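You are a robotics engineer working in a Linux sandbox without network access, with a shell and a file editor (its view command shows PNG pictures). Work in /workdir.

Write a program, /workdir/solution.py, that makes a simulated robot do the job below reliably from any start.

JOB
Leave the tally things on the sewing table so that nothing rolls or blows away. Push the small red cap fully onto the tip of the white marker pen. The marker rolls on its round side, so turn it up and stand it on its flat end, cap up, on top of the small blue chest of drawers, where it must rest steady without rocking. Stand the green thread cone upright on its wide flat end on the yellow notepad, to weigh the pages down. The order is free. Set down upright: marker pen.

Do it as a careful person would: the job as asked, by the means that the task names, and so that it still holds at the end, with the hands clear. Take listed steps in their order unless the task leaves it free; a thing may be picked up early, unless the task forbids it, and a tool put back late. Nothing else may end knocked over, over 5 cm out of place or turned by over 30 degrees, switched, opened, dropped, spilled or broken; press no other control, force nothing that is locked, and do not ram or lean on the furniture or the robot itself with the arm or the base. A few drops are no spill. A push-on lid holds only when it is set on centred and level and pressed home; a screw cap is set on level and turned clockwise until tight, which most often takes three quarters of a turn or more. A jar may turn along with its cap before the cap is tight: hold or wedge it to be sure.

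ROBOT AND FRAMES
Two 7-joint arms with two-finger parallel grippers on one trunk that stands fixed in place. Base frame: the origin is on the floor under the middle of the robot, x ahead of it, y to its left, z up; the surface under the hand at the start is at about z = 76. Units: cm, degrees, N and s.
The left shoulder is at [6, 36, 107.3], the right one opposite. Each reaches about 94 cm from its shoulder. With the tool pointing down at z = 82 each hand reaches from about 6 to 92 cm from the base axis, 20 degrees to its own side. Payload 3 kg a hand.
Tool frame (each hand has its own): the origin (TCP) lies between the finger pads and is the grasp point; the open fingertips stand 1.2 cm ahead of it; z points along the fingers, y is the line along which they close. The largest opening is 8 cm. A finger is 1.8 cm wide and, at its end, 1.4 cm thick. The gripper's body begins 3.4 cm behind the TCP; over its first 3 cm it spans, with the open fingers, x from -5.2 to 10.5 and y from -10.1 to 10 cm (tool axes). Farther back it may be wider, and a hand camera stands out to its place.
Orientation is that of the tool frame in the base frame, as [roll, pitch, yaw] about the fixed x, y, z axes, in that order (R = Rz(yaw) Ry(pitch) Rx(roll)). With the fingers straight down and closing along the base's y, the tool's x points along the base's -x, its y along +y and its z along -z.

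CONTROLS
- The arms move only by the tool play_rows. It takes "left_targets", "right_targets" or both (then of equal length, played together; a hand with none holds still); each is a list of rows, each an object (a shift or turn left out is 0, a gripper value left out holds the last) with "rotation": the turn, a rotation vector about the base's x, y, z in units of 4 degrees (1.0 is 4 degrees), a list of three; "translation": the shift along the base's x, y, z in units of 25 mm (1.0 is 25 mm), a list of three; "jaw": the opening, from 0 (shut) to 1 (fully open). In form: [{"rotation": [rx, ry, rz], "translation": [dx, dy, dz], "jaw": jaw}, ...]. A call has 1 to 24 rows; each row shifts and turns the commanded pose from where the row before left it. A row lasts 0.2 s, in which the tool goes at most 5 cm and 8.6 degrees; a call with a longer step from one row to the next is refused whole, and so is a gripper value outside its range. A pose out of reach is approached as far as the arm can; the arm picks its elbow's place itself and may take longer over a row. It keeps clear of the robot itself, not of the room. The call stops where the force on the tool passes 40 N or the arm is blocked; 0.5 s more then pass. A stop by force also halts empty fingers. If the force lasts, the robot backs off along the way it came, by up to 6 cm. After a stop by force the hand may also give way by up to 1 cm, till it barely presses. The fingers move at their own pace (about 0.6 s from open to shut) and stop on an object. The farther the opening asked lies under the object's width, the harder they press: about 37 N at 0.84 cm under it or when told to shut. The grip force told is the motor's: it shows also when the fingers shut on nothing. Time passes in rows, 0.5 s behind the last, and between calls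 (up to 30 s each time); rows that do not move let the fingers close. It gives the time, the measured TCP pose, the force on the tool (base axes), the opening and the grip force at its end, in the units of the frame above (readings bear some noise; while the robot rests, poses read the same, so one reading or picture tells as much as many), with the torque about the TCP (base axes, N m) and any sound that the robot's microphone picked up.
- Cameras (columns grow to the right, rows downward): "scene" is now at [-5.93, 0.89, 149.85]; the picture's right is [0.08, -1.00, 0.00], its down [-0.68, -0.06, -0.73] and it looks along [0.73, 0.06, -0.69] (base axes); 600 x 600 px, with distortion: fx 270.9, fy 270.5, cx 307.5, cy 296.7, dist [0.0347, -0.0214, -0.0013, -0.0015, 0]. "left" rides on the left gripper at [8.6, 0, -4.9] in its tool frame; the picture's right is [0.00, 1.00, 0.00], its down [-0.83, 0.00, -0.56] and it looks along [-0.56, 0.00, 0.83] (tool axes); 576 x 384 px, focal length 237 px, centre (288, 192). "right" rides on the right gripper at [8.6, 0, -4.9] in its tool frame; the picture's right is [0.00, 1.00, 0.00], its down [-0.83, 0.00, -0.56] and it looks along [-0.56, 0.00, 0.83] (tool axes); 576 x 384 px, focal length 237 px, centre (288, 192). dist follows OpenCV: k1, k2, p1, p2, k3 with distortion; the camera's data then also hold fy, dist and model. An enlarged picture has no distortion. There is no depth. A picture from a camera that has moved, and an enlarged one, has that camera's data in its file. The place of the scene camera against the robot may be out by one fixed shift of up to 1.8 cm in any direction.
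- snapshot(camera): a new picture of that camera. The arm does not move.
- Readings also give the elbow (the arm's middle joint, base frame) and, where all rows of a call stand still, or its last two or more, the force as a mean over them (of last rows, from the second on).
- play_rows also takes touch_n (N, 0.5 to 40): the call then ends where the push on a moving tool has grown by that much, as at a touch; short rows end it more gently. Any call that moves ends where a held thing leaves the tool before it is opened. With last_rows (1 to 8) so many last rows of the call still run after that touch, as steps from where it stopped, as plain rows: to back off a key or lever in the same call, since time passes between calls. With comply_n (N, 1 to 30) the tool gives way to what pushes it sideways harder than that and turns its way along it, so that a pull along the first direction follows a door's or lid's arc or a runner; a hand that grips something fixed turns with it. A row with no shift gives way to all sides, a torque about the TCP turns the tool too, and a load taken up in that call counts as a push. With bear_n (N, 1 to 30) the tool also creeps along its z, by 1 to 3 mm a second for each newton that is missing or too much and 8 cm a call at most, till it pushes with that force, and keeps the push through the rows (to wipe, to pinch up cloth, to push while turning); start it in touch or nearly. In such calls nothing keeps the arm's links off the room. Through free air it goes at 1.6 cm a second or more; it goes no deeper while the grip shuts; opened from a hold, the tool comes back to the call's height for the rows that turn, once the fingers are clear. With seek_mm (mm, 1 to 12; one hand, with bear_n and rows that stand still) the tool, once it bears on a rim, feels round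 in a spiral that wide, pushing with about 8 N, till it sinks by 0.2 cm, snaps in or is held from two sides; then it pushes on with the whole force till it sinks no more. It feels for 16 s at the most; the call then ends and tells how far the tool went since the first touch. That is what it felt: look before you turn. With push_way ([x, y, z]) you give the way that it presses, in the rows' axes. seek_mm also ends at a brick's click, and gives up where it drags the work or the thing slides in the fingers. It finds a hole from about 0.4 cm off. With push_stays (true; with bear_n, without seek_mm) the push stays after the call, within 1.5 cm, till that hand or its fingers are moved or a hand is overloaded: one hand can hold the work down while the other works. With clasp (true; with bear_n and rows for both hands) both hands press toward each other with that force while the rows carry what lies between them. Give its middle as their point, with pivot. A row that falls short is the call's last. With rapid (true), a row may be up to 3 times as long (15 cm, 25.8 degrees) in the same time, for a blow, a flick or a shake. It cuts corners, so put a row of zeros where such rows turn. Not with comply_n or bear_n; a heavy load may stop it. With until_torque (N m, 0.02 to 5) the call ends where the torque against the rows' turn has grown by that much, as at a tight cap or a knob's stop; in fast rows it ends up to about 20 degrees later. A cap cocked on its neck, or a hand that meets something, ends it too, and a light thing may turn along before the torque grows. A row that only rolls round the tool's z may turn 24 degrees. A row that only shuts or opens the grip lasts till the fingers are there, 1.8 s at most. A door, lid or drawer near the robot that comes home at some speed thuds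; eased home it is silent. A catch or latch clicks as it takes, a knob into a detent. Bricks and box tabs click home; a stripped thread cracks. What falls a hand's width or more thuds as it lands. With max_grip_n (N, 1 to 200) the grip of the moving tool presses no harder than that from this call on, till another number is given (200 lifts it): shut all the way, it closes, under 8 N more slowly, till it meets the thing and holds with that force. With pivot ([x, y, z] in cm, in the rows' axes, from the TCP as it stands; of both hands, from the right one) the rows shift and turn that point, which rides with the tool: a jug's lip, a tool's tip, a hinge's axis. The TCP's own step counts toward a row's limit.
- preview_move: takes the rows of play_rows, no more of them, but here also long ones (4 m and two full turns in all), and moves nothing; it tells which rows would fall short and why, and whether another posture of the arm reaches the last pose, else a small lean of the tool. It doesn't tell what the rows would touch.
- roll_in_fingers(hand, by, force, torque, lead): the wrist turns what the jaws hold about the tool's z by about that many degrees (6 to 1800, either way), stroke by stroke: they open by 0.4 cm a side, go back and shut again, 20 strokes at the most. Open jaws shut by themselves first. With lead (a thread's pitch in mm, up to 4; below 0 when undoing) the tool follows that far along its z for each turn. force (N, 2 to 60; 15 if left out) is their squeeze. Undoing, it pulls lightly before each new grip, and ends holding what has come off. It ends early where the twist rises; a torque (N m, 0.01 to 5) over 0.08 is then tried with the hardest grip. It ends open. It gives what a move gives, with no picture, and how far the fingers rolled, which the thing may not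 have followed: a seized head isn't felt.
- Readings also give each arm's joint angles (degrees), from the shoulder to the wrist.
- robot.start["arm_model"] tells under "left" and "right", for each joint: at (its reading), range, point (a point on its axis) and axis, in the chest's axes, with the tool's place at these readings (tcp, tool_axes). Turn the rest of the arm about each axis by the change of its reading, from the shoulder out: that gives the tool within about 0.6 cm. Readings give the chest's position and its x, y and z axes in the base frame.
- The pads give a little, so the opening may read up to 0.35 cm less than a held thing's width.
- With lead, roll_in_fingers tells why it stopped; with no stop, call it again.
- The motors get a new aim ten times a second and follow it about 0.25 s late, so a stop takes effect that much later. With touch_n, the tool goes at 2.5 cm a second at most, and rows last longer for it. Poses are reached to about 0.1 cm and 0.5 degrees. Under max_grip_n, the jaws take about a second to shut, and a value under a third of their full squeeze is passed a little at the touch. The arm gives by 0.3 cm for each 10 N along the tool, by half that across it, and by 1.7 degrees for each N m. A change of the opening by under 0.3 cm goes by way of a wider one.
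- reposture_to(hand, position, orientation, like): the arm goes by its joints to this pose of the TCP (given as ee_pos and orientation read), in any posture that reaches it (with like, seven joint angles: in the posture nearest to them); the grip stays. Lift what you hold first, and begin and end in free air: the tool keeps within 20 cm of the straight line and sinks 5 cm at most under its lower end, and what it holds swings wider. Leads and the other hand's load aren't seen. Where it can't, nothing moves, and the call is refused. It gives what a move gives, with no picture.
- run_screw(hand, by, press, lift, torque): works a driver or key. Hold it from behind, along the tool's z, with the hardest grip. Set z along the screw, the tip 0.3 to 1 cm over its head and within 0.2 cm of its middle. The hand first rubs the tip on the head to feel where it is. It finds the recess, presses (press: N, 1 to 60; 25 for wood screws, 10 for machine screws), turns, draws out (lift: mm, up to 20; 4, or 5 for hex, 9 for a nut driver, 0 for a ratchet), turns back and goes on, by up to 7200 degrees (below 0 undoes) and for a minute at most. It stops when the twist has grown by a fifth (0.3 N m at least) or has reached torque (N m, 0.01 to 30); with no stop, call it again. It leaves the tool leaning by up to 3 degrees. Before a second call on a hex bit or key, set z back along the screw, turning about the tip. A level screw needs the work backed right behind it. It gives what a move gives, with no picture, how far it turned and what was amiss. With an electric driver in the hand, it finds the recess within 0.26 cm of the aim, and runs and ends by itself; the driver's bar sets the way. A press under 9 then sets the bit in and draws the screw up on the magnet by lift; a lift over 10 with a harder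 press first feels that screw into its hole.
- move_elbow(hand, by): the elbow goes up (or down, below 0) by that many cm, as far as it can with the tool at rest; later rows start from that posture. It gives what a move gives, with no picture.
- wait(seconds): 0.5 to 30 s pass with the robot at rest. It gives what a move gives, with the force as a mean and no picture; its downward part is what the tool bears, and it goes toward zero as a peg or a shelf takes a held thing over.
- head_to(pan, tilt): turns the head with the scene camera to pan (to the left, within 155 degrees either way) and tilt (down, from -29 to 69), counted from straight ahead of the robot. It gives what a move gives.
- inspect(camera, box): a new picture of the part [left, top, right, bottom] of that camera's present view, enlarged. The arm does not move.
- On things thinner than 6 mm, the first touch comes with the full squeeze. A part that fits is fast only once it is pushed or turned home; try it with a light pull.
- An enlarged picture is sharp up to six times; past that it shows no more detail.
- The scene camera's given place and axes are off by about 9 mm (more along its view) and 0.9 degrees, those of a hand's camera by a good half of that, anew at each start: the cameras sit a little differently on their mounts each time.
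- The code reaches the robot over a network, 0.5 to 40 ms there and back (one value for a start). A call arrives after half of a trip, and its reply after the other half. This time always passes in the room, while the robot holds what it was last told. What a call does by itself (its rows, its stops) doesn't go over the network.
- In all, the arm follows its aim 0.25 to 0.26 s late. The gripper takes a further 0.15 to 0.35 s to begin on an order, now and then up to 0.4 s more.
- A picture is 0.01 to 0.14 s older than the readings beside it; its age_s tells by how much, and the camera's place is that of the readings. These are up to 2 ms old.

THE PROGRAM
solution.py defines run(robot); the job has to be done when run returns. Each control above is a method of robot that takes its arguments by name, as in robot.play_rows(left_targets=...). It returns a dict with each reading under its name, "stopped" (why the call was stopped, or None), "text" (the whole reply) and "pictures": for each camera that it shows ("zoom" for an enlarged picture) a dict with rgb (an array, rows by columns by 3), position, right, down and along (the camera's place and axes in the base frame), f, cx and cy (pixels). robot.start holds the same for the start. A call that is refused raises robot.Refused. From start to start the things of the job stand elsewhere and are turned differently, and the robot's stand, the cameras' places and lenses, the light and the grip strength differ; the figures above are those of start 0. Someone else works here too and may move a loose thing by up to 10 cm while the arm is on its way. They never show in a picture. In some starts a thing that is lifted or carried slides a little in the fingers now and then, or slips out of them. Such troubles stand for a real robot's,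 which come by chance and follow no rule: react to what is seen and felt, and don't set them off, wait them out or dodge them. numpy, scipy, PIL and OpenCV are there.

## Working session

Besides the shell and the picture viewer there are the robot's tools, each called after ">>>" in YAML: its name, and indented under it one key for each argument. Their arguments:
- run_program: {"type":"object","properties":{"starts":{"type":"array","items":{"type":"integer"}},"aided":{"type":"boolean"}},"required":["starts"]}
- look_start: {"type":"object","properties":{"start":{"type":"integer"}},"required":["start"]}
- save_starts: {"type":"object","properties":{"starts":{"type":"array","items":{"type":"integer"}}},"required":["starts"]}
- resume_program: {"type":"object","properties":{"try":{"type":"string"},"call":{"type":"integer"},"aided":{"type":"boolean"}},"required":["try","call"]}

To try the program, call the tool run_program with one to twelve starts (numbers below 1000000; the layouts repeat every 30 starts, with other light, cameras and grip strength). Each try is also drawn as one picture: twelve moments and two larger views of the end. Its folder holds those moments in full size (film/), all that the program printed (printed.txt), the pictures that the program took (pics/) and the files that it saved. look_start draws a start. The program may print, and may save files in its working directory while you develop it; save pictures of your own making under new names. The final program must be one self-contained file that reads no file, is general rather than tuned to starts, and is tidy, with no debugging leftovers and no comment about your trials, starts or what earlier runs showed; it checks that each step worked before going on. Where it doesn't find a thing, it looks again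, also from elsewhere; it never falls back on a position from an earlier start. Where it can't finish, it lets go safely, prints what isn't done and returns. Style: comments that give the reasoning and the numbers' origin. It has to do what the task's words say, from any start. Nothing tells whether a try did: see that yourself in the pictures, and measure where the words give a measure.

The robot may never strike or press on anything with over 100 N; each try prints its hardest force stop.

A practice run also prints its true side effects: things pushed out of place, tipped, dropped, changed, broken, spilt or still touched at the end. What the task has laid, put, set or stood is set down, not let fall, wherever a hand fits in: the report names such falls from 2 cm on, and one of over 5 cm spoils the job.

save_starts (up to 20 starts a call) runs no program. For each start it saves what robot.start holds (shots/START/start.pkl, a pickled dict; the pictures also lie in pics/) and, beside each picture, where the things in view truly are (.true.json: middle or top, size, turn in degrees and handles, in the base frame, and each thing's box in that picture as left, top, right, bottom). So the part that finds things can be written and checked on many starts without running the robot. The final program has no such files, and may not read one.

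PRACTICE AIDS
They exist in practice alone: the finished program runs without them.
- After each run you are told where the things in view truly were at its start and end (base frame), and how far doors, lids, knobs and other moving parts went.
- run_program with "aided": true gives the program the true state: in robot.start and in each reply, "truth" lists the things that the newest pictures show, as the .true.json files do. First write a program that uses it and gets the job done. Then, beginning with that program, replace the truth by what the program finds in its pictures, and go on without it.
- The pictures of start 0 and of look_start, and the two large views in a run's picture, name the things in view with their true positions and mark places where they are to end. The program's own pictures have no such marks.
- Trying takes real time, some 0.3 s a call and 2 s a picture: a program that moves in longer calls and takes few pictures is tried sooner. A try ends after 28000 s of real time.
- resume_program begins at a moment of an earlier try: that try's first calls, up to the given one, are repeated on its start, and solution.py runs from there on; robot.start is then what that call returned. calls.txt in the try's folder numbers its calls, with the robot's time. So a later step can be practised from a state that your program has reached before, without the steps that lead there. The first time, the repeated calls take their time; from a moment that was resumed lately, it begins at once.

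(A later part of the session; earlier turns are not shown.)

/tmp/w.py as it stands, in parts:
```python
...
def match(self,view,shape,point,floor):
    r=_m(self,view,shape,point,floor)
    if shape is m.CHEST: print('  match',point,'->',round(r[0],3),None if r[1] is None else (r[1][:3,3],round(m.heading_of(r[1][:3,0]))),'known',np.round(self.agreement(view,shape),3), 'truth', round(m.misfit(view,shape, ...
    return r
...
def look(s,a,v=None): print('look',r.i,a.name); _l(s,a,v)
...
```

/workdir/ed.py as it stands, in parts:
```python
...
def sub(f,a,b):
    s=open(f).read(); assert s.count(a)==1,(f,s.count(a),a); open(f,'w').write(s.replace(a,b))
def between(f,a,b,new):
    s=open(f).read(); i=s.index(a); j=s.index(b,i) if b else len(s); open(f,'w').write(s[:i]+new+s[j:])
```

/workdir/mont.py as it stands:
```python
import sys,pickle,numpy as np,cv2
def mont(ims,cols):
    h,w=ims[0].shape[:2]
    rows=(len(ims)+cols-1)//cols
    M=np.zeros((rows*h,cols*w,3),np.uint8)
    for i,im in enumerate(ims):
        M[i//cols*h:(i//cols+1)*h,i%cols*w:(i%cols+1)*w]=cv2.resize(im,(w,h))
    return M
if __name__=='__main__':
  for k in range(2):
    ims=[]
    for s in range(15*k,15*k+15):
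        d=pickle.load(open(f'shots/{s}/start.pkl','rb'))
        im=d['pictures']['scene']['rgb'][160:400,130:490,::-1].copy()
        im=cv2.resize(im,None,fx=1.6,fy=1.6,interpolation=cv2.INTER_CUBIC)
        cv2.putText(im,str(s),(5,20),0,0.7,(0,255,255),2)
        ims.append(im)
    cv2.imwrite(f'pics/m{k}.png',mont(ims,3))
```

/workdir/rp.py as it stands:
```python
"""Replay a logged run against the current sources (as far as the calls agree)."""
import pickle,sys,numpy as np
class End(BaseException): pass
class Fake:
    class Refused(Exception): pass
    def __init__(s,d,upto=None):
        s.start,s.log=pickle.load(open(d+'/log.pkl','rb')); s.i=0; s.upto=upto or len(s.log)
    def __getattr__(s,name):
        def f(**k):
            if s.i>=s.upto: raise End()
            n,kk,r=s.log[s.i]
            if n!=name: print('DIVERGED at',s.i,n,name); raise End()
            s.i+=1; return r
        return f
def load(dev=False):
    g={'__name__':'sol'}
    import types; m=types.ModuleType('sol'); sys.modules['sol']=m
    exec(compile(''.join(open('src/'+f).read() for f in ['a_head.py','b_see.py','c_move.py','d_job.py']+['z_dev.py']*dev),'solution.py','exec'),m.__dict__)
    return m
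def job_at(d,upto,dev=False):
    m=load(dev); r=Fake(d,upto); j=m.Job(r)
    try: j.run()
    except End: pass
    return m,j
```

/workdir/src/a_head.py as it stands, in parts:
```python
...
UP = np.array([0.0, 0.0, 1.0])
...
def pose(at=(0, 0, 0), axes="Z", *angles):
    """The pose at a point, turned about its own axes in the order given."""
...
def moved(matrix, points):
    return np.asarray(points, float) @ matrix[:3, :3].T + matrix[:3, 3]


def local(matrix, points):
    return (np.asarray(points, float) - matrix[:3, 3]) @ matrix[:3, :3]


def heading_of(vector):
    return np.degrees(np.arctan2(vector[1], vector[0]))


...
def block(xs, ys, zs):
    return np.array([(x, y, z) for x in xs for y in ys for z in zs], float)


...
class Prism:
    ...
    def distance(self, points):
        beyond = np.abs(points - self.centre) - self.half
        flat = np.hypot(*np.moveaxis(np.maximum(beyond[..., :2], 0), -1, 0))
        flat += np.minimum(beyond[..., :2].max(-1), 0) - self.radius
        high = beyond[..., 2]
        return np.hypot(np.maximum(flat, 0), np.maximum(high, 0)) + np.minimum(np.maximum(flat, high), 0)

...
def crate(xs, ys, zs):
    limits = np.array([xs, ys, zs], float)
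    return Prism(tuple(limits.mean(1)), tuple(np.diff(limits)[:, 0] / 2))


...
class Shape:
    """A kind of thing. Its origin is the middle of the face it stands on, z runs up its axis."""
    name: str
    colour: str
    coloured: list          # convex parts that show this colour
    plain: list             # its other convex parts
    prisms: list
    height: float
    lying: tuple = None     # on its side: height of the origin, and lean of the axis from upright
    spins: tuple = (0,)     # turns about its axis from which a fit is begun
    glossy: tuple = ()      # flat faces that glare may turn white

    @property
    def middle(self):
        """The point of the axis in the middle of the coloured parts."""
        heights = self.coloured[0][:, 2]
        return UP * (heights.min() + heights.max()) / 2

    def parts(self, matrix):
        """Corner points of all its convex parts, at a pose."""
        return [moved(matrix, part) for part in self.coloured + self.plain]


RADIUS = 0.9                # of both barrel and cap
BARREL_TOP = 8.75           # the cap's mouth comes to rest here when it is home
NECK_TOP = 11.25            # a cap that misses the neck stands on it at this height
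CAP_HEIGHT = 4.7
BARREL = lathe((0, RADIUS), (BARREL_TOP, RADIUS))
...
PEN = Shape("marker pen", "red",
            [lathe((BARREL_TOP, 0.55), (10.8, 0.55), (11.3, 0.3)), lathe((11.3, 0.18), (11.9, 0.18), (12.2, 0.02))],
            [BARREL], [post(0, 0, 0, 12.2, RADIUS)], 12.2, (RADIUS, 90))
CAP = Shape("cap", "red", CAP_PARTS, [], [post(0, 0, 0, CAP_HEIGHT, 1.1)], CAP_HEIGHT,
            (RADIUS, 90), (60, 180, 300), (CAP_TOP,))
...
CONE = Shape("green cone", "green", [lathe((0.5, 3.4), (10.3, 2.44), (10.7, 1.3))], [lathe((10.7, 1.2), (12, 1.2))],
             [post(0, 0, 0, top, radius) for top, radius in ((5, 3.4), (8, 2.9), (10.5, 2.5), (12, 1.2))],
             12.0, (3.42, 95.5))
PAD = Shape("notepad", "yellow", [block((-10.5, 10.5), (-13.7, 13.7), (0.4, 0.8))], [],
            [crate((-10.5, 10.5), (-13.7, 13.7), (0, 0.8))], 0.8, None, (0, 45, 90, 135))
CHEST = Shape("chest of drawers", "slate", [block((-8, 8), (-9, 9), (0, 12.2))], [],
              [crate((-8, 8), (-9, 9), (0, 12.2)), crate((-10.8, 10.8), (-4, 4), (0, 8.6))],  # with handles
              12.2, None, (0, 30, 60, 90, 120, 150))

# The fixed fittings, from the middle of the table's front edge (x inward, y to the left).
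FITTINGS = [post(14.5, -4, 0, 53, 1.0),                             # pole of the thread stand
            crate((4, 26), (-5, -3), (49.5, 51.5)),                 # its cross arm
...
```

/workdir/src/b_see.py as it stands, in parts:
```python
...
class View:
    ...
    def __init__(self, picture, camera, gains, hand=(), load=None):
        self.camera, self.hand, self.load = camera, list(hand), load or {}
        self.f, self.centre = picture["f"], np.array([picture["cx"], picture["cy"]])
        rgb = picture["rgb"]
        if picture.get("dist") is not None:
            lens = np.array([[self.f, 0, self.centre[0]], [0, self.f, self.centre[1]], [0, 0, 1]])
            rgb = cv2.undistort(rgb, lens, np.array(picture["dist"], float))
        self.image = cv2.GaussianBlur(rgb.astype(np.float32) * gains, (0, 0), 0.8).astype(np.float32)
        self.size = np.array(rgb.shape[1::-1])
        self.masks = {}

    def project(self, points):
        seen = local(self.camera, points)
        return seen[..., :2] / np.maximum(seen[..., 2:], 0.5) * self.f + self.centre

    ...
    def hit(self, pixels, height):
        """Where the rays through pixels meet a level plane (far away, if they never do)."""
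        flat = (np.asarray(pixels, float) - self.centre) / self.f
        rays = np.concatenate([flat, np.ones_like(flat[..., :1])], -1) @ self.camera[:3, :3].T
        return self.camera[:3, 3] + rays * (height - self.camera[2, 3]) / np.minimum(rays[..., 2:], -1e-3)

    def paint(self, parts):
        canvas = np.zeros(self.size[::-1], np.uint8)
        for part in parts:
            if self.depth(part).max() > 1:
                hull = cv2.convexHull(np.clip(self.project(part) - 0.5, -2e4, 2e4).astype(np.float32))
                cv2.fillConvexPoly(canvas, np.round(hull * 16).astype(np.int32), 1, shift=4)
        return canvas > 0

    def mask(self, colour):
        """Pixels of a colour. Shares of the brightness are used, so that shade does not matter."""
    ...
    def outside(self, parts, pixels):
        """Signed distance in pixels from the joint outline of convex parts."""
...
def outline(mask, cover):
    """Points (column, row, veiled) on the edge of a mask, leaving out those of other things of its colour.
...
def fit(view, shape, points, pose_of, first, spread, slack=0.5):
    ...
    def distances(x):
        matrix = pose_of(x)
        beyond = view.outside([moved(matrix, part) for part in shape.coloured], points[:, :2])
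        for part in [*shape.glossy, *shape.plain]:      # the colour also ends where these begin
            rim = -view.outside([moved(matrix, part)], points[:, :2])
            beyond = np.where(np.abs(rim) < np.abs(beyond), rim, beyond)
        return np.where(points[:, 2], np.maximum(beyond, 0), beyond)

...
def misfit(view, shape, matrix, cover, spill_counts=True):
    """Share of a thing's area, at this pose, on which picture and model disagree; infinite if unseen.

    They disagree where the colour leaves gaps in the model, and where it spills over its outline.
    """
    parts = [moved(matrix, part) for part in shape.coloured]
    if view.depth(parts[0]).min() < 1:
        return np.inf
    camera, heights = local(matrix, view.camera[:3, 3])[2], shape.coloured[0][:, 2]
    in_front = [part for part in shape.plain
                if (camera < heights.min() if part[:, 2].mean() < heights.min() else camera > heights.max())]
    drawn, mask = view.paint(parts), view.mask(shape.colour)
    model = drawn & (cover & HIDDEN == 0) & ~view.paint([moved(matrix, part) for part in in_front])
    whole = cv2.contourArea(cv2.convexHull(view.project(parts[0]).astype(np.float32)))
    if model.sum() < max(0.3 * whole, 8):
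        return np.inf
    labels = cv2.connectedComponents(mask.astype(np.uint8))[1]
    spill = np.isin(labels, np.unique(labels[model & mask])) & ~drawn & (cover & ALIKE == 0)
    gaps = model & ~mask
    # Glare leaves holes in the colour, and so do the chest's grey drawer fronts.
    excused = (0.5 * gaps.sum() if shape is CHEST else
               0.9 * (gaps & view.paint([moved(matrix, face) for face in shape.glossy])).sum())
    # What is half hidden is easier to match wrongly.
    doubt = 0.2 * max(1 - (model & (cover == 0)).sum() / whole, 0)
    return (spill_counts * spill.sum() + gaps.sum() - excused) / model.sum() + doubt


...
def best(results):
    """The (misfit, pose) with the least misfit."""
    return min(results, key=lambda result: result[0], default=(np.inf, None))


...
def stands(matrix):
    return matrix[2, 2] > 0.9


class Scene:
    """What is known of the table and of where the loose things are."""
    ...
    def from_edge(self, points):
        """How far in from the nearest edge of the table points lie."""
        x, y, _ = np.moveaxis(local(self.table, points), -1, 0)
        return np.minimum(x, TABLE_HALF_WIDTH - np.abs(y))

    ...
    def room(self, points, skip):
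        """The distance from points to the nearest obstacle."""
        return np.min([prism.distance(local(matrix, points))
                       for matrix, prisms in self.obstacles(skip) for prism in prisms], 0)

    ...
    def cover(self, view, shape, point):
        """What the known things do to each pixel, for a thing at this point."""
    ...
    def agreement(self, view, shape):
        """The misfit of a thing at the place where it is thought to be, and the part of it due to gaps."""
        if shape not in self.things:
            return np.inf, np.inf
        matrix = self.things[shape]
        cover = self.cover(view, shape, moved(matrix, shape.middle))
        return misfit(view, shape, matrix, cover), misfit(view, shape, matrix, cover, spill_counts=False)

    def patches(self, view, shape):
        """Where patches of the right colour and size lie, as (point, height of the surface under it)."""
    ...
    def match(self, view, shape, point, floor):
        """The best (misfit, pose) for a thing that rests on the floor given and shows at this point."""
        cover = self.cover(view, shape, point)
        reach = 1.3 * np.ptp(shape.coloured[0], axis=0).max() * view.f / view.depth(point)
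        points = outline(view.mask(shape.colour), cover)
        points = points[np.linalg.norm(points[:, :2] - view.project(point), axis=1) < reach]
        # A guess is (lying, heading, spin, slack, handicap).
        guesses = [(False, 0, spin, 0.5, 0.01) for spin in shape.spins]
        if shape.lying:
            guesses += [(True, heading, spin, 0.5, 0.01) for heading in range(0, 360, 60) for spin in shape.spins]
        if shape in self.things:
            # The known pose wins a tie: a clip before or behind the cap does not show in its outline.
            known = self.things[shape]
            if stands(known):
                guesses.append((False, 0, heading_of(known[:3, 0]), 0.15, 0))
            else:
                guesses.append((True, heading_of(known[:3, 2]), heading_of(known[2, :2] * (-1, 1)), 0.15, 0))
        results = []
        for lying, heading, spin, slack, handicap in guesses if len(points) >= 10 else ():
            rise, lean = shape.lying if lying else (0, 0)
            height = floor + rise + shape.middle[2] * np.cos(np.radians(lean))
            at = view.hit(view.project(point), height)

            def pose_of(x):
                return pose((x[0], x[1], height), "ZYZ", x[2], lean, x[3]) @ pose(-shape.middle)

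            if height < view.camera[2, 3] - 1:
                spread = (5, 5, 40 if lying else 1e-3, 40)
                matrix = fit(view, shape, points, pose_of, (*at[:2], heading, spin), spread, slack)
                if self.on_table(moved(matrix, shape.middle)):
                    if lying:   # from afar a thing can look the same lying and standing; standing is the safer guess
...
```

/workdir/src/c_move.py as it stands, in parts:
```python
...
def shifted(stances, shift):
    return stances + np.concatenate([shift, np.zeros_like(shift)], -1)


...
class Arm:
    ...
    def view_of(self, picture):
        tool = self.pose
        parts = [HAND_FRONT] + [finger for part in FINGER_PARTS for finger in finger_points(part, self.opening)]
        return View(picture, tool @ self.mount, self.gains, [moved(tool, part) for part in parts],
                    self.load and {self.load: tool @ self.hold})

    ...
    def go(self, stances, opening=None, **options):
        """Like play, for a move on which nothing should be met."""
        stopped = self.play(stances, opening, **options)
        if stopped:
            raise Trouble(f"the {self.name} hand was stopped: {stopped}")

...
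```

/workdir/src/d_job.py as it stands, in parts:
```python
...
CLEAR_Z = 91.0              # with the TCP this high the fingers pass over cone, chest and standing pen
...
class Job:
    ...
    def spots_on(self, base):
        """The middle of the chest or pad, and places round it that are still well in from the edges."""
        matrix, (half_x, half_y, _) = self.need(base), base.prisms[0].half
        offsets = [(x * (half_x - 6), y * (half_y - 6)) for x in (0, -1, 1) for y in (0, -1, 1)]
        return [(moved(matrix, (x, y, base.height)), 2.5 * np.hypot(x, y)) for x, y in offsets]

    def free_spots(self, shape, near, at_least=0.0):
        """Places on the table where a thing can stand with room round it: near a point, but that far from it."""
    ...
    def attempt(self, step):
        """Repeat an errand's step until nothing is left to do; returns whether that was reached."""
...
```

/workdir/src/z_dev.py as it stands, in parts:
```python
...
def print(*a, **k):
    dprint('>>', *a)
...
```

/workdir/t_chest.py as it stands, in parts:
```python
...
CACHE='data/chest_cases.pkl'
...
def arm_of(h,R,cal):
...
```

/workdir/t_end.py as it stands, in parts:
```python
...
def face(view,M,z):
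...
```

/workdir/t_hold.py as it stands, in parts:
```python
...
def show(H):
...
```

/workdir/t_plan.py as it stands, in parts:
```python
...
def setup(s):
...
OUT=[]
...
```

View /workdir/pics/show.png

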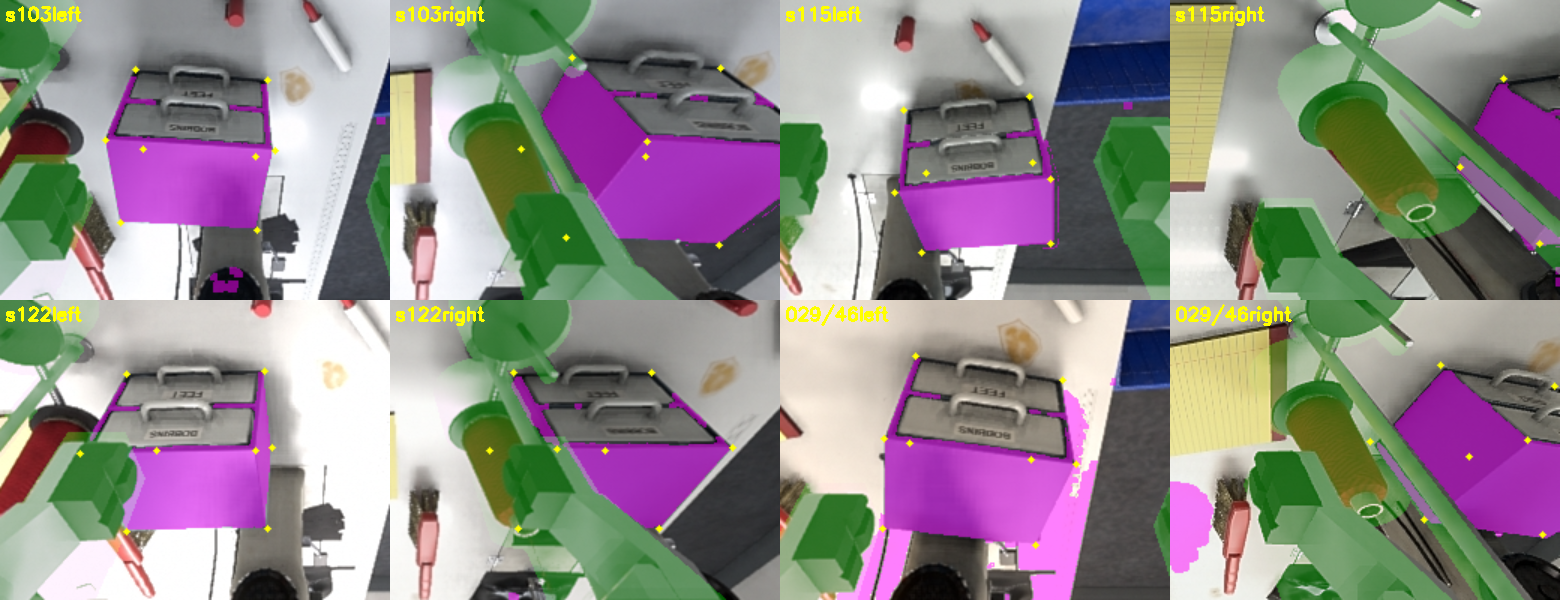

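```bash
cd /workdir && cp -r src src_bak5 && cat ed.py && cat > /tmp/e21.py <<'E'
from ed import *
sub(B,"""        self.image = cv2.GaussianBlur(rgb.astype(np.float32) * gains, (0, 0), 0.8).astype(np.float32)
""","""        # Overexposed white has lost its cast, so the gains must not give it the opposite one.
        balanced = np.minimum(rgb * gains, 255 * gains.min())
        self.image = cv2.GaussianBlur(balanced.astype(np.float32), (0, 0), 0.8)
""")
sub(A,"""    glossy: tuple = ()      # flat faces that glare may turn white
""","""    pale: tuple = ()        # flat faces that are grey, or that glare may turn white
""")
sub(A,"""        return [moved(matrix, part) for part in self.coloured + self.plain]
""","""        return [moved(matrix, part) for part in self.coloured + self.plain]

    def pale_faces(self, matrix, eye):
        \"\"\"Corner points of the pale faces that are turned to a camera, at a pose.\"\"\"
        return [moved(matrix, face) for face in self.pale
                if (local(matrix, eye) - face.mean(0)) @ (face.mean(0) - self.middle) > 0]
""")
sub(A,"""              12.2, None, (0, 30, 60, 90, 120, 150))""","""              12.2, None, tuple(range(0, 360, 30)), (block((8,), (-8.3, 8.3), (0, 11.6)),))  # the drawer fronts""")
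sub(B,"""        for part in [*shape.glossy, *shape.plain]:      # the colour also ends where these begin
            rim = -view.outside([moved(matrix, part)], points[:, :2])
""","""        # The colour also ends where pale faces and plain parts begin.
        for part in shape.pale_faces(matrix, view.camera[:3, 3]) + [moved(matrix, part) for part in shape.plain]:
            rim = -view.outside([part], points[:, :2])
""")
sub(B,"""    # Glare leaves holes in the colour, and so do the chest's grey drawer fronts.
    excused = (0.5 * gaps.sum() if shape is CHEST else
               0.9 * (gaps & view.paint([moved(matrix, face) for face in shape.glossy])).sum())
""","""    # Pale faces leave holes in the colour, and glare may do so anywhere on the smooth chest.
    excused = np.where(view.paint(shape.pale_faces(matrix, view.camera[:3, 3])), 0.9, 0.5 * (shape is CHEST))[gaps].sum()
""")
E
PYTHONPATH=.:$PYTHONPATH python3 /tmp/e21.py; export OMP_NUM_THREADS=1; time (python3 t_chest.py 0 > /tmp/c0 & python3 t_chest.py 1 > /tmp/c1; wait); cat /tmp/c0 /tmp/c1
```

```text
A,B,C,D,Z='src/a_head.py','src/b_see.py','src/c_move.py','src/d_job.py','src/z_dev.py'
def sub(f,a,b):
    s=open(f).read(); assert s.count(a)==1,(f,s.count(a),a); open(f,'w').write(s.replace(a,b))
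def between(f,a,b,new):
    s=open(f).read(); i=s.index(a); j=s.index(b,i) if b else len(s); open(f,'w').write(s[:i]+new+s[j:])
s0 -99.0 [ 0.1 16.6]
s28 -88.0 [0.8 3.8]
s122 -179.0 [6.2 6.2]
026/0 -99.0 [ 0.1 16.6 16.6 16.6 16.6 16.6 16.6 16.6  0.6]
after survey [0.46, 0.71, 1.06, 16.57] missing 0 end of runs [0.46, 0.66, 1.04, 1.11]
s105 -106.0 [0.3 2.4]
s115 -170.0 [7.6 7.6]
s119 -85.0 [0.2 2.5]
025/115 -170.0 [7.6 7.6 7.6 7.6 7.6 7.6 7.6 7.6 7.6]
after survey [0.5, 0.68, 1.47, 7.62] missing 0 end of runs [0.5, 0.57, 1.23, 7.62]
real	1m9.181s
user	2m9.794s
sys	0m2.129s
```

```bash
cd /workdir && cat > /tmp/v.py <<'E'
import sys; want=sys.argv[1:]; sys.argv=['x','none']
from t_chest import *
from mont import mont
ims=[]
for name,t,table,cal,V in pickle.load(open(CACHE,'rb')):
    if name in want:
        TR=pose(np.array(t['centre'])*[1,1,0]+[0,0,76],'Z',t['yaw'])
        j=Job.__new__(Job); j.scene=Scene(table); j.loose=[CHEST]
        for h,R,p in V[:2]:
            a=arm_of(h,R,cal); v=a.view_of(p); im=p['rgb'][...,::-1].copy(); mk=v.mask('slate')
            im[mk]=(0.5*im[mk]+[127,0,127]).astype(np.uint8)
            cov=Scene(table).cover(v,CHEST,moved(TR,CHEST.middle)); im[cov&2>0,1]=(im[cov&2>0,1]*.6+90).astype(np.uint8)
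            for q in v.project(moved(TR,CHEST.coloured[0])): cv2.circle(im,tuple(q.astype(int).tolist()),2,(0,255,255),-1)
            res=[j.scene.match(v,CHEST,*pt) for pt in j.scene.patches(v,CHEST)]; e,M=best(res)
            print(name,h,'known',np.round(j.scene.agreement(v,CHEST),2).tolist(),'truth %.2f'%misfit(v,CHEST,TR,cov),t['yaw'],[(round(e,2),(M[:2,3]-TR[:2,3]).round(1).tolist(),round(heading_of(M[:3,0]))) for e,M in res if M is not None])
            if M is not None:
              for q in v.project(moved(M,CHEST.coloured[0])): cv2.circle(im,tuple(q.astype(int).tolist()),3,(0,0,255),1)
            j.look(a,v)
            c=v.project(moved(TR,CHEST.middle)); x=int(np.clip(c[0]-130,0,576-260)); y=int(np.clip(c[1]-100,0,384-200))
            im=cv2.resize(im[y:y+200,x:x+260],None,fx=1.5,fy=1.5); cv2.putText(im,name+h,(5,20),0,.6,(0,255,255),2); ims.append(im)
cv2.imwrite('pics/show.png',mont(ims,4))
E
rm -f pics/show.png; PYTHONPATH=.:$PYTHONPATH python3 /tmp/v.py s0 s28 s122 s105 s115 s119
```

```text
s0 left known [inf, inf] truth 0.02 -99.0 [(np.float64(0.03), [0.1, 0.0], 81)]
s0 right known [0.51, 0.5] truth 0.22 -99.0 [(np.float64(0.27), [14.6, 7.2], -123)]
s28 left known [inf, inf] truth 0.04 -88.0 [(np.float64(0.02), [0.7, -0.3], 92)]
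s28 right known [0.18, 0.11] truth 0.08 -88.0 [(np.float64(0.09), [0.7, 2.7], -83)]
s105 left known [inf, inf] truth 0.03 -106.0 [(np.float64(0.04), [0.3, -0.1], 74)]
s105 right known [0.37, 0.37] truth 0.20 -106.0 [(np.float64(0.2), [1.0, 0.8], -111), (np.float64(0.36), [4.4, 5.0], -94)]
s115 left known [inf, inf] truth 0.09 -170.0 [(np.float64(0.16), [3.3, 1.0], -148)]
s115 right known [inf, inf] truth inf -170.0 [(np.float64(0.36), [-0.6, -13.3], -103), (np.float64(0.4), [6.4, -4.5], -27)]
s119 left known [inf, inf] truth 0.02 -85.0 [(np.float64(0.03), [-0.0, -0.0], 96)]
s119 right known [0.16, 0.11] truth 0.09 -85.0 [(np.float64(0.07), [0.0, 1.6], -80)]
s122 left known [inf, inf] truth 0.09 -179.0 [(np.float64(0.2), [5.8, -1.1], 179)]
s122 right known [0.39, 0.17] truth 0.13 -179.0 [(np.float64(0.27), [5.2, 10.6], -123)]
```

View /workdir/pics/show.png

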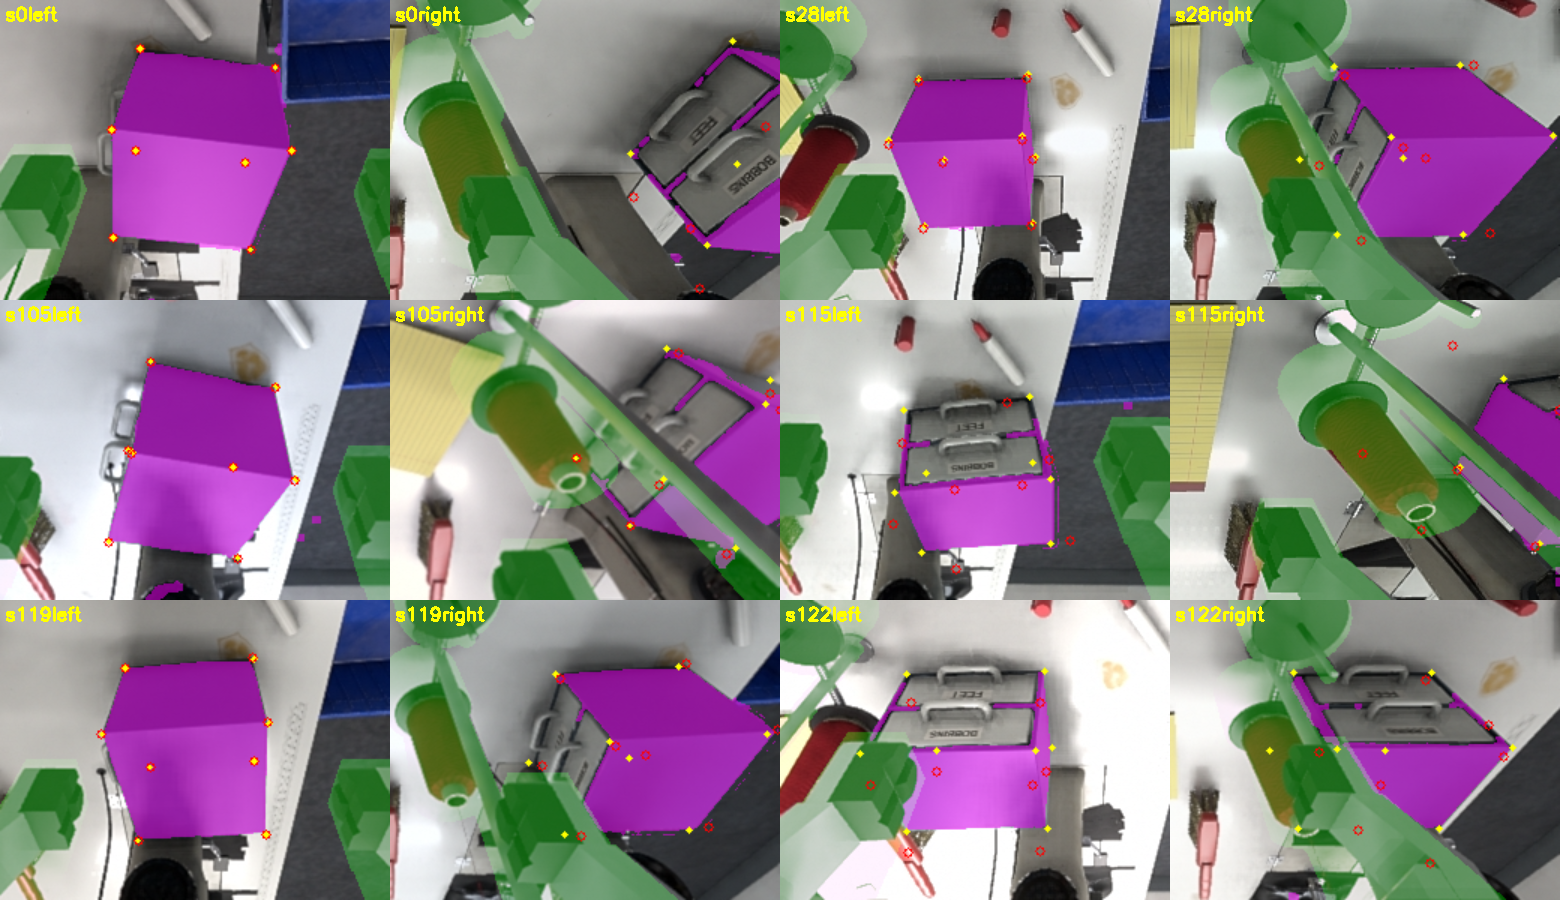

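```bash
cd /workdir && cat > /tmp/e22.py <<'E'
from ed import *
between(A,"CHEST = Shape(","\n# The fixed fittings",'''# The grey drawer fronts and their handles may be at either end.
CHEST = Shape("chest of drawers", "slate", [block((-8, 8), (-9, 9), (0, 12.2))], [],
              [crate((-8, 8), (-9, 9), (0, 12.2)), crate((-10.8, 10.8), (-4, 4), (0, 8.6))], 12.2, None,
              (0, 30, 60, 90, 120, 150), tuple(block((x,), (-8.3, 8.3), (0, 11.6)) for x in (8, -8)))
''')
sub(B,"""        # A guess is (lying, heading, spin, slack, handicap).
        guesses = [(False, 0, spin, 0.5, 0.01) for spin in shape.spins]
        if shape.lying:
            guesses += [(True, heading, spin, 0.5, 0.01) for heading in range(0, 360, 60) for spin in shape.spins]
        if shape in self.things:
            # The known pose wins a tie: a clip before or behind the cap does not show in its outline.
            known = self.things[shape]
            if stands(known):
                guesses.append((False, 0, heading_of(known[:3, 0]), 0.15, 0))
            else:
                guesses.append((True, heading_of(known[:3, 2]), heading_of(known[2, :2] * (-1, 1)), 0.15, 0))
        results = []
        for lying, heading, spin, slack, handicap in guesses if len(points) >= 10 else ():
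            rise, lean = shape.lying if lying else (0, 0)
            height = floor + rise + shape.middle[2] * np.cos(np.radians(lean))
            at = view.hit(view.project(point), height)
""","""        # A guess is (lying, heading, spin, slack, handicap, how far over the thing's middle the point is).
        guesses = [(False, 0, spin, 0.5, 0.01, 0) for spin in shape.spins]
        if shape is CHEST:      # seen from the front, only its top shows the colour
            guesses += [(False, 0, spin, 0.2, 0.01, shape.middle[2]) for spin in shape.spins]
        if shape.lying:
            guesses += [(True, heading, spin, 0.5, 0.01, 0) for heading in range(0, 360, 60) for spin in shape.spins]
        if shape in self.things:
            # The known pose wins a tie: a clip before or behind the cap does not show in its outline.
            known = self.things[shape]
            if stands(known):
                guesses.append((False, 0, heading_of(known[:3, 0]), 0.15, 0, 0))
            else:
                guesses.append((True, heading_of(known[:3, 2]), heading_of(known[2, :2] * (-1, 1)), 0.15, 0, 0))
        results = []
        for lying, heading, spin, slack, handicap, above in guesses if len(points) >= 10 else ():
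            rise, lean = shape.lying if lying else (0, 0)
            height = floor + rise + shape.middle[2] * np.cos(np.radians(lean))
            at = view.hit(view.project(point), height + above)
""")
E
PYTHONPATH=.:$PYTHONPATH python3 /tmp/e22.py; export OMP_NUM_THREADS=1; time (python3 t_chest.py 0 > /tmp/c0 & python3 t_chest.py 1 > /tmp/c1; wait); cat /tmp/c0 /tmp/c1
```

```text
s100 8.0 [1.8 1.8]
s128 -67.0 [1.2 1.7]
029/47 -14.0 [2.5 2.5 2.5 2.5 2.5 2.5 1.1 1.1 1.1]
after survey [0.53, 0.79, 1.13, 2.53] missing 0 end of runs [0.53, 0.67, 1.05, 1.11]
029/38 -67.0 [1.4 1.4 1.4 1.4 1.4 1.4 1.8 1.8 0.2]
after survey [0.52, 0.75, 1.18, 1.53] missing 0 end of runs [0.52, 0.68, 1.16, 1.52]
real	1m23.743s
user	2m35.979s
sys	0m2.180s
```

```bash
cd /workdir && sed -i 's/block((x,), (-8.3, 8.3), (0, 11.6))/block((x,), (-9, 9), (0, 12.2))/' src/a_head.py; export OMP_NUM_THREADS=1; time (python3 t_chest.py 0 > /tmp/c0 & python3 t_chest.py 1 > /tmp/c1; wait); cat /tmp/c0 /tmp/c1
```

```text
after survey [0.45, 0.6, 0.82, 1.22] missing 0 end of runs [0.46, 0.56, 0.68, 0.93]
s115 -170.0 [1.7 1.7]
025/115 -170.0 [1.7 1.7 1.7 1.7 1.7 1.7 1.7 1.7 1.7]
after survey [0.51, 0.73, 0.98, 1.69] missing 0 end of runs [0.54, 0.62, 0.98, 1.69]
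real	1m27.265s
user	2m42.602s
sys	0m2.326s
```

```bash
cd /workdir && cat > /tmp/mv.py <<'E'
import glob,pickle,numpy as np
n=0
for f in sorted(glob.glob('runs/0*_start*/log.pkl')):
    try: st,log=pickle.load(open(f,'rb'))
    except Exception as e: continue
    if not st.get('truth') or st.get('time',0)>0: continue
    n+=1; T={t['name']:t for t in st['truth']}; R=dict(st); held=False; seen=set()
    for i,e in enumerate(log):
        r=e[2]; R.update(r)
        for t in r.get('truth') or []:
            o=T.get(t['name'])
            if o and t['name'] not in seen and np.linalg.norm(np.subtract(o['centre'],t['centre']))>1:
                seen.add(t['name'])
                if abs(o['centre'][2]-t['centre'][2])<.15 and o['tilt']==t['tilt'] and max(R['left_grip_force'],R['right_grip_force'])<5:
                    print(f[5:-8],i,t['name'],o['centre'],o['yaw'],'->',t['centre'],t['yaw'],'d %.1f'%np.linalg.norm(np.subtract(o['centre'],t['centre'])),'t',R['time'])
            T[t['name']]=t
print(n)
E
python3 /tmp/mv.py; cat t_drop.py | head -30
```

```text
"""feasibility of picking up dropped things"""
from t_plan import *
import collections
seed=int(sys.argv[1]); rng=np.random.default_rng(seed); out=collections.defaultdict(list)
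def lay(j,sh,a,b,spread):
    sc=j.scene
    while True:
        p=a+(b-a)*rng.uniform()+np.r_[rng.normal(0,spread,2),0]; p[2]=95; fl=sc.floor(p)
        M=pose((p[0],p[1],fl+sh.lying[0]),'ZYZ',rng.uniform(0,360),sh.lying[1],rng.uniform(0,360))@pose(-UP*sh.height/2)
        pts=moved(M,np.outer(np.linspace(0,sh.height,7),UP))
        if not all(sc.from_edge(q)>1 for q in pts[2:5]): continue
        if min(pr.distance(local(X,pts)).min() for X,prs in sc.obstacles(skip=(sh,PAD)) for pr in prs)<sh.lying[0]-.05: continue
        if fl>80 and not sc.over(CHEST,p,1.5): continue
        return M
for s in range(seed,30,2):
  for kind in sys.argv[2:]:
    j=setup(s); th=j.scene.things; c0=th[CAP][:3,3]; mid=moved(th[PEN],PEN.middle); spot=j.free_spots(PEN,mid)[0][0]
    if kind=='pen': sh=PEN; th[PEN]=lay(j,PEN,moved(th[PEN],UP*6),spot,4); st=lambda:[(j.free_spots(PEN,mid),0)]
    if kind=='cap': sh=CAP; th[PEN]=pose(spot); th[CAP]=lay(j,CAP,c0,spot,4); st=lambda:[([(j.neck_top(),0)],0)]
    if kind=='capped': sh=CAPPED; del th[PEN],th[CAP]; th[CAPPED]=lay(j,CAPPED,spot,th[CHEST][:3,3],5); st=lambda:[(j.spots_on(CHEST),0)]
    if kind=='cone': sh=CONE; th[CONE]=lay(j,CONE,th[CONE][:3,3],th[PAD][:3,3],4); st=lambda:[(j.spots_on(PAD),0)]
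    p=moved(th[sh],sh.middle)
    full=any(len(j.plan(a,sh,st())) for a in j.nearest_arms(p))
    bare=full or any(len(j.plan(a,sh,[])) for a in j.nearest_arms(p))
    gap=CHEST.prisms[0].distance(local(th[CHEST],moved(th[sh],UP*sh.height/2)))
    out[kind].append('ok' if full else f"{s}:{'stage' if bare else 'GRIP'}({gap:.0f},z{p[2]:.0f})")
for k,v in out.items(): print(k,' '.join(v))Traceback (most recent call last):
  File "/tmp/mv.py", line 6, in <module>
    if not st.get('truth') or st.get('time',0)>0: continue
           ^^^^^^
AttributeError: 'tuple' object has no attribute 'get'
```

```bash
cd /workdir && sed -i "s/    if not st.get('truth') or/    if not isinstance(st,dict) or not st.get('truth') or/" /tmp/mv.py && python3 /tmp/mv.py
```

```text
015_start0 46 spare presser foot [75.8, 26.6, 78.1] -99.0 -> [81.8, 25.5, 78.1] -49.0 d 6.1 t 81.6Traceback (most recent call last):
  File "/tmp/mv.py", line 14, in <module>
    if abs(o['centre'][2]-t['centre'][2])<.15 and o['tilt']==t['tilt'] and max(R['left_grip_force'],R['right_grip_force'])<5:
                                                  ~^^^^^^^^
KeyError: 'tilt'
```

```bash
cd /workdir && sed -i "s/o\['tilt'\]==t\['tilt'\]/o.get('tilt')==t.get('tilt')/; s/o\['yaw'\]/o.get('yaw')/; s/t\['yaw'\]/t.get('yaw')/" /tmp/mv.py && python3 /tmp/mv.py
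```

```text
015_start0 46 spare presser foot [75.8, 26.6, 78.1] -99.0 -> [81.8, 25.5, 78.1] -49.0 d 6.1 t 81.6
016_start1 43 spare presser foot [79.9, 16.1, 78.1] 126.0 -> [74.9, 12.6, 78.1] 176.0 d 6.1 t 68.1
016_start4 6 green thread cone [56.0, -16.7, 82.0] 17.0 -> [57.1, -25.2, 82.0] 14.0 d 8.6 t 14.6
017_start10 41 marker pen [66.9, 30.9, 76.9] 124.0 -> [62.7, 35.7, 76.9] 93.0 d 6.4 t 62.9
018_start11 34 spare presser foot [72.0, 22.2, 78.1] 180.0 -> [71.9, 16.1, 78.1] -130.0 d 6.1 t 52.4
018_start13 35 spare presser foot [75.1, 17.8, 78.1] 175.0 -> [74.4, 11.8, 78.1] -135.0 d 6.0 t 53.5
018_start15 3 green thread cone [62.0, -15.0, 82.0] 180.0 -> [62.4, -21.0, 82.0] 178.0 d 6.0 t 11.8
018_start5 5 green thread cone [60.0, -22.6, 82.0] -90.0 -> [64.3, -29.5, 82.0] -97.0 d 8.1 t 12.3
019_start16 34 spare presser foot [85.9, 26.6, 78.1] 168.0 -> [84.5, 20.7, 78.1] -142.0 d 6.1 t 63.5
019_start21 64 spare presser foot [75.7, 12.8, 78.1] 170.0 -> [81.1, 15.7, 78.1] 120.0 d 6.1 t 112.4
019_start22 34 spare presser foot [70.0, 16.5, 78.1] 165.0 -> [68.3, 10.7, 78.1] -145.0 d 6.0 t 62.3
019_start22 132 binding strip [107.7, 21.0, 76.3] None -> [108.7, 22.4, 76.3] None d 1.7 t 216.0
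020_start22 34 spare presser foot [70.0, 16.5, 78.1] 165.0 -> [68.3, 10.7, 78.1] -145.0 d 6.0 t 61.5
020_start23 33 marker pen [66.8, 25.9, 76.9] 124.0 -> [65.0, 22.9, 76.9] -52.0 d 3.5 t 64.6
020_start24 36 spare presser foot [78.1, 22.8, 78.1] -157.0 -> [81.0, 28.1, 78.1] 153.0 d 6.0 t 62.9
020_start25 31 spare presser foot [82.6, 32.0, 78.1] -170.0 -> [83.5, 26.0, 78.1] -120.0 d 6.1 t 58.8
020_start26 2 green thread cone [61.6, -9.2, 82.0] 38.0 -> [62.9, -15.1, 82.0] 36.0 d 6.0 t 14.9
020_start26 59 spare presser foot [80.4, 17.4, 78.1] 148.0 -> [86.4, 18.1, 78.1] 98.0 d 6.0 t 100.9
021_start11 3 green thread cone [55.8, -31.6, 82.0] -108.0 -> [59.7, -29.7, 82.0] -107.0 d 4.3 t 18.3
021_start11 36 spare presser foot [72.0, 22.2, 78.1] 180.0 -> [71.9, 16.1, 78.1] -130.0 d 6.1 t 71.1
021_start14 83 green thread cone [58.3, 23.3, 82.0] -122.0 -> [61.7, 20.5, 82.0] -118.0 d 4.4 t 153.4
021_start28 36 marker pen [61.9, 30.9, 76.9] 124.0 -> [71.2, 34.6, 76.9] -60.0 d 10.0 t 69.7
021_start28 44 binding strip [107.7, 21.0, 76.3] None -> [108.7, 22.4, 76.3] None d 1.7 t 84.8
021_start29 2 green thread cone [57.0, -36.2, 82.0] 29.0 -> [58.3, -36.1, 82.0] 29.0 d 1.3 t 14.4
021_start29 27 spare presser foot [77.5, 15.7, 78.1] -85.0 -> [83.6, 16.1, 78.1] -35.0 d 6.1 t 52.7
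022_start0 35 marker pen [61.9, 25.9, 76.9] 124.0 -> [60.4, 23.3, 76.9] -73.0 d 3.0 t 68.3
022_start0 120 spare presser foot [75.8, 26.6, 78.1] -99.0 -> [81.8, 25.5, 78.1] -49.0 d 6.1 t 209.0
022_start0 133 binding strip [107.7, 16.0, 76.3] None -> [108.7, 17.4, 76.3] None d 1.7 t 244.6
022_start1 33 spare presser foot [74.9, 12.6, 78.1] 176.0 -> [79.9, 16.1, 78.1] 126.0 d 6.1 t 63.2
022_start2 63 spare presser foot [81.0, 8.3, 78.1] -179.0 -> [81.0, 2.3, 78.1] -129.0 d 6.0 t 116.7
022_start4 115 binding strip [107.7, 21.1, 76.3] None -> [108.7, 22.4, 76.3] None d 1.6 t 214.9
025_start115 31 spare presser foot [82.6, 32.0, 78.1] -170.0 -> [83.5, 26.0, 78.1] -120.0 d 6.1 t 62.4
025_start30 2 green thread cone [54.9, -26.2, 82.0] -90.0 -> [60.3, -30.9, 82.0] -93.0 d 7.2 t 13.5
025_start31 57 spare presser foot [79.9, 16.1, 78.1] 126.0 -> [74.9, 12.6, 78.1] 176.0 d 6.1 t 98.4
025_start32 2 green thread cone [62.7, -40.8, 82.0] -163.0 -> [68.9, -39.8, 82.0] -158.0 d 6.3 t 15.2
025_start32 84 spare presser foot [81.0, 8.3, 78.1] -179.0 -> [81.0, 2.3, 78.1] -129.0 d 6.0 t 163.2
025_start35 34 marker pen [61.9, 25.9, 76.9] 124.0 -> [66.0, 25.6, 76.9] 65.0 d 4.1 t 64.6
025_start35 42 binding strip [107.7, 16.0, 76.3] None -> [108.7, 17.4, 76.3] None d 1.7 t 79.5
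025_start38 33 binding strip [107.7, 21.0, 76.3] None -> [108.7, 22.4, 76.3] None d 1.7 t 58.2
025_start39 6 green thread cone [63.2, -25.9, 82.0] 117.0 -> [65.4, -30.5, 82.0] 117.0 d 5.1 t 19.1
026_start0 3 green thread cone [54.9, -26.2, 82.0] -90.0 -> [56.6, -32.7, 82.0] -93.0 d 6.7 t 10.2
026_start1 104 spare presser foot [74.9, 12.6, 78.1] 176.0 -> [79.9, 16.1, 78.1] 126.0 d 6.1 t 117.9
026_start2 40 binding strip [112.7, 16.0, 76.3] None -> [113.7, 17.4, 76.3] None d 1.7 t 53.6
026_start3 160 binding strip [107.8, 26.0, 76.3] None -> [108.7, 27.4, 76.3] None d 1.7 t 201.5
026_start4 5 green thread cone [56.0, -16.7, 82.0] 17.0 -> [58.5, -21.4, 82.0] 14.0 d 5.3 t 13.5
026_start5 4 green thread cone [60.0, -22.6, 82.0] -90.0 -> [57.9, -31.1, 82.0] -90.0 d 8.8 t 12.8
027_start7 233 binding strip [107.7, 16.1, 76.3] None -> [108.7, 17.4, 76.3] None d 1.6 t 298.1
028_start8 2 green thread cone [58.7, -22.5, 82.0] 165.0 -> [59.4, -15.6, 82.0] 164.0 d 6.9 t 9.6
029_start41 54 spare presser foot [72.0, 22.2, 78.1] 180.0 -> [71.9, 16.1, 78.1] -130.0 d 6.1 t 66.2
029_start41 58 marker pen [61.9, 35.9, 76.9] 124.0 -> [71.8, 38.4, 76.9] 103.0 d 10.2 t 73.6
029_start41 66 binding strip [107.8, 26.0, 76.3] None -> [108.7, 27.4, 76.3] None d 1.7 t 84.5
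029_start45 3 green thread cone [62.0, -15.0, 82.0] 180.0 -> [62.0, -21.9, 82.0] -180.0 d 6.9 t 9.7
029_start46 53 spare presser foot [85.9, 26.6, 78.1] 168.0 -> [84.5, 20.7, 78.1] -142.0 d 6.1 t 61.0
029_start46 57 marker pen [66.9, 30.9, 76.9] 124.0 -> [73.8, 27.5, 76.9] -9.0 d 7.7 t 68.7
029_start46 73 binding strip [112.7, 21.0, 76.3] None -> [113.7, 22.4, 76.3] None d 1.7 t 84.1
83
```

```bash
cd /workdir && cat > t_moved.py <<'E'
"""a thing moved by someone, with the kinematic stand-in: t_moved.py SEED kinds"""
from t_plan import *
import io,contextlib
def give(self,arm):
    M=arm.pose@arm.hold; M[2,3]-=min(p[:,2].min() for p in arm.load.parts(M))-76
    self.scene.things[arm.load]=M; arm.load=arm.hold=None; arm.link.readings[arm.name+'_opening']=4.5
    arm.go([shifted(arm.aim,UP*np.clip(CLEAR_Z-arm.aim[2],4,12))]); OUT.append('LAID')
Job.give_up_load=give
Scene.forget=lambda s,sh:None
def case(s,kind,seed):
    rng=np.random.default_rng([s,seed,len(kind)]); j=setup(s); sc=j.scene; th=sc.things; sh=dict(pen=PEN,cap=CAP,cone=CONE)[kind]
    if kind!='cone': th[CONE]=pose(j.spots_on(PAD)[0][0])
    if kind=='cap': th[PEN]=pose(j.free_spots(PEN,moved(th[PEN],PEN.middle))[0][0])
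    c=moved(th[sh],UP*sh.height/2)
    while True:
        a=rng.uniform(0,6.283); d=rng.uniform(3,10)
        M=pose(c+[d*np.cos(a),d*np.sin(a),0],'Z',rng.uniform(0,360))@pose(-c)@th[sh]
        pts=moved(M,np.outer(np.linspace(0,sh.height,7),UP)); r=sh.prisms[0].radius
        if sc.from_edge(pts).min()>r+.3 and sc.room(pts,(sh,)).min()>r+.7: break
    th[sh]=M; return j,sh
if __name__=='__main__':
  seed=int(sys.argv[1])
  for s in range(30):
   for kind in sys.argv[2:]:
    j,sh=case(s,kind,seed); th=j.scene.things; M0=th[sh].copy(); p=moved(M0,UP*sh.height/2); gap=CHEST.prisms[0].distance(local(th[CHEST],p))
    OUT.clear(); f=io.StringIO(); t0=time.time()
    with contextlib.redirect_stdout(f): ok=j.attempt(j.cone_step if sh is CONE else j.marker_step)
    print(kind,s,seed,('ok' if ok else 'FAIL')+'L'*OUT.count('LAID'),f"gap{gap:.1f} {np.round(local(j.scene.table,p)).astype(int).tolist()[:2]} h{heading_of(M0[:3,2]):.0f} n{f.getvalue().count('Setback')} {time.time()-t0:.0f}s",'' if ok else f.getvalue().strip().splitlines()[-1][9:60],flush=True)
E
export OMP_NUM_THREADS=1; (for k in 0 2; do python3 t_moved.py $k pen; done > /tmp/m0 2>&1 &  for k in 1 3; do python3 t_moved.py $k pen; done > /tmp/m1 2>&1; wait); cat /tmp/m0 /tmp/m1 | grep -v ' ok .* n0 '; cat /tmp/m0 /tmp/m1 | wc -l
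```

```text
Still running in the background as job /tmp/bash_jobs.1000/33e4bf37839f (pid 7887).
```

```bash
sleep 200; cat /tmp/m0 /tmp/m1 | grep -v ' ok .* n0 '; cat /tmp/m0 /tmp/m1 | wc -l
```

```text
pen 4 0 okL gap10.2 [11, 22] h-36 n1 16s 
pen 7 0 okL gap5.4 [14, 32] h69 n1 16s 
pen 8 0 okL gap7.9 [11, 25] h-7 n1 16s 
pen 11 0 okL gap5.4 [11, 27] h-93 n1 17s 
pen 14 0 FAILL gap9.0 [17, 29] h-28 n5 22s no hand can take the cap where it has to go.
pen 19 0 okL gap5.4 [9, 25] h25 n1 17s 
pen 21 0 okL gap8.2 [13, 23] h-103 n1 24s 
pen 0 1 okL gap7.2 [10, 27] h86 n1 17s 
pen 5 1 okL gap9.2 [16, 31] h-51 n1 15s 
pen 9 1 okL gap7.8 [14, 23] h-73 n1 15s 
pen 16 1 okL gap7.3 [16, 29] h-88 n1 17s 
pen 25 1 FAILLLLLLL gap8.0 [13, 22] h-59 n6 18s there is no free way for the left hand.
pen 27 1 okL gap9.2 [8, 22] h-44 n1 24s 
pen 28 1 okL gap5.0 [15, 27] h-105 n1 24s 
pen 29 1 okL gap8.1 [11, 21] h-39 n1 24s 
pen 0 3 FAIL gap3.3 [15, 32] h-101 n4 30s no hand can take the marker pen where it has to go.
pen 5 3 okLL gap7.5 [14, 30] h-111 n2 17s 
85
```

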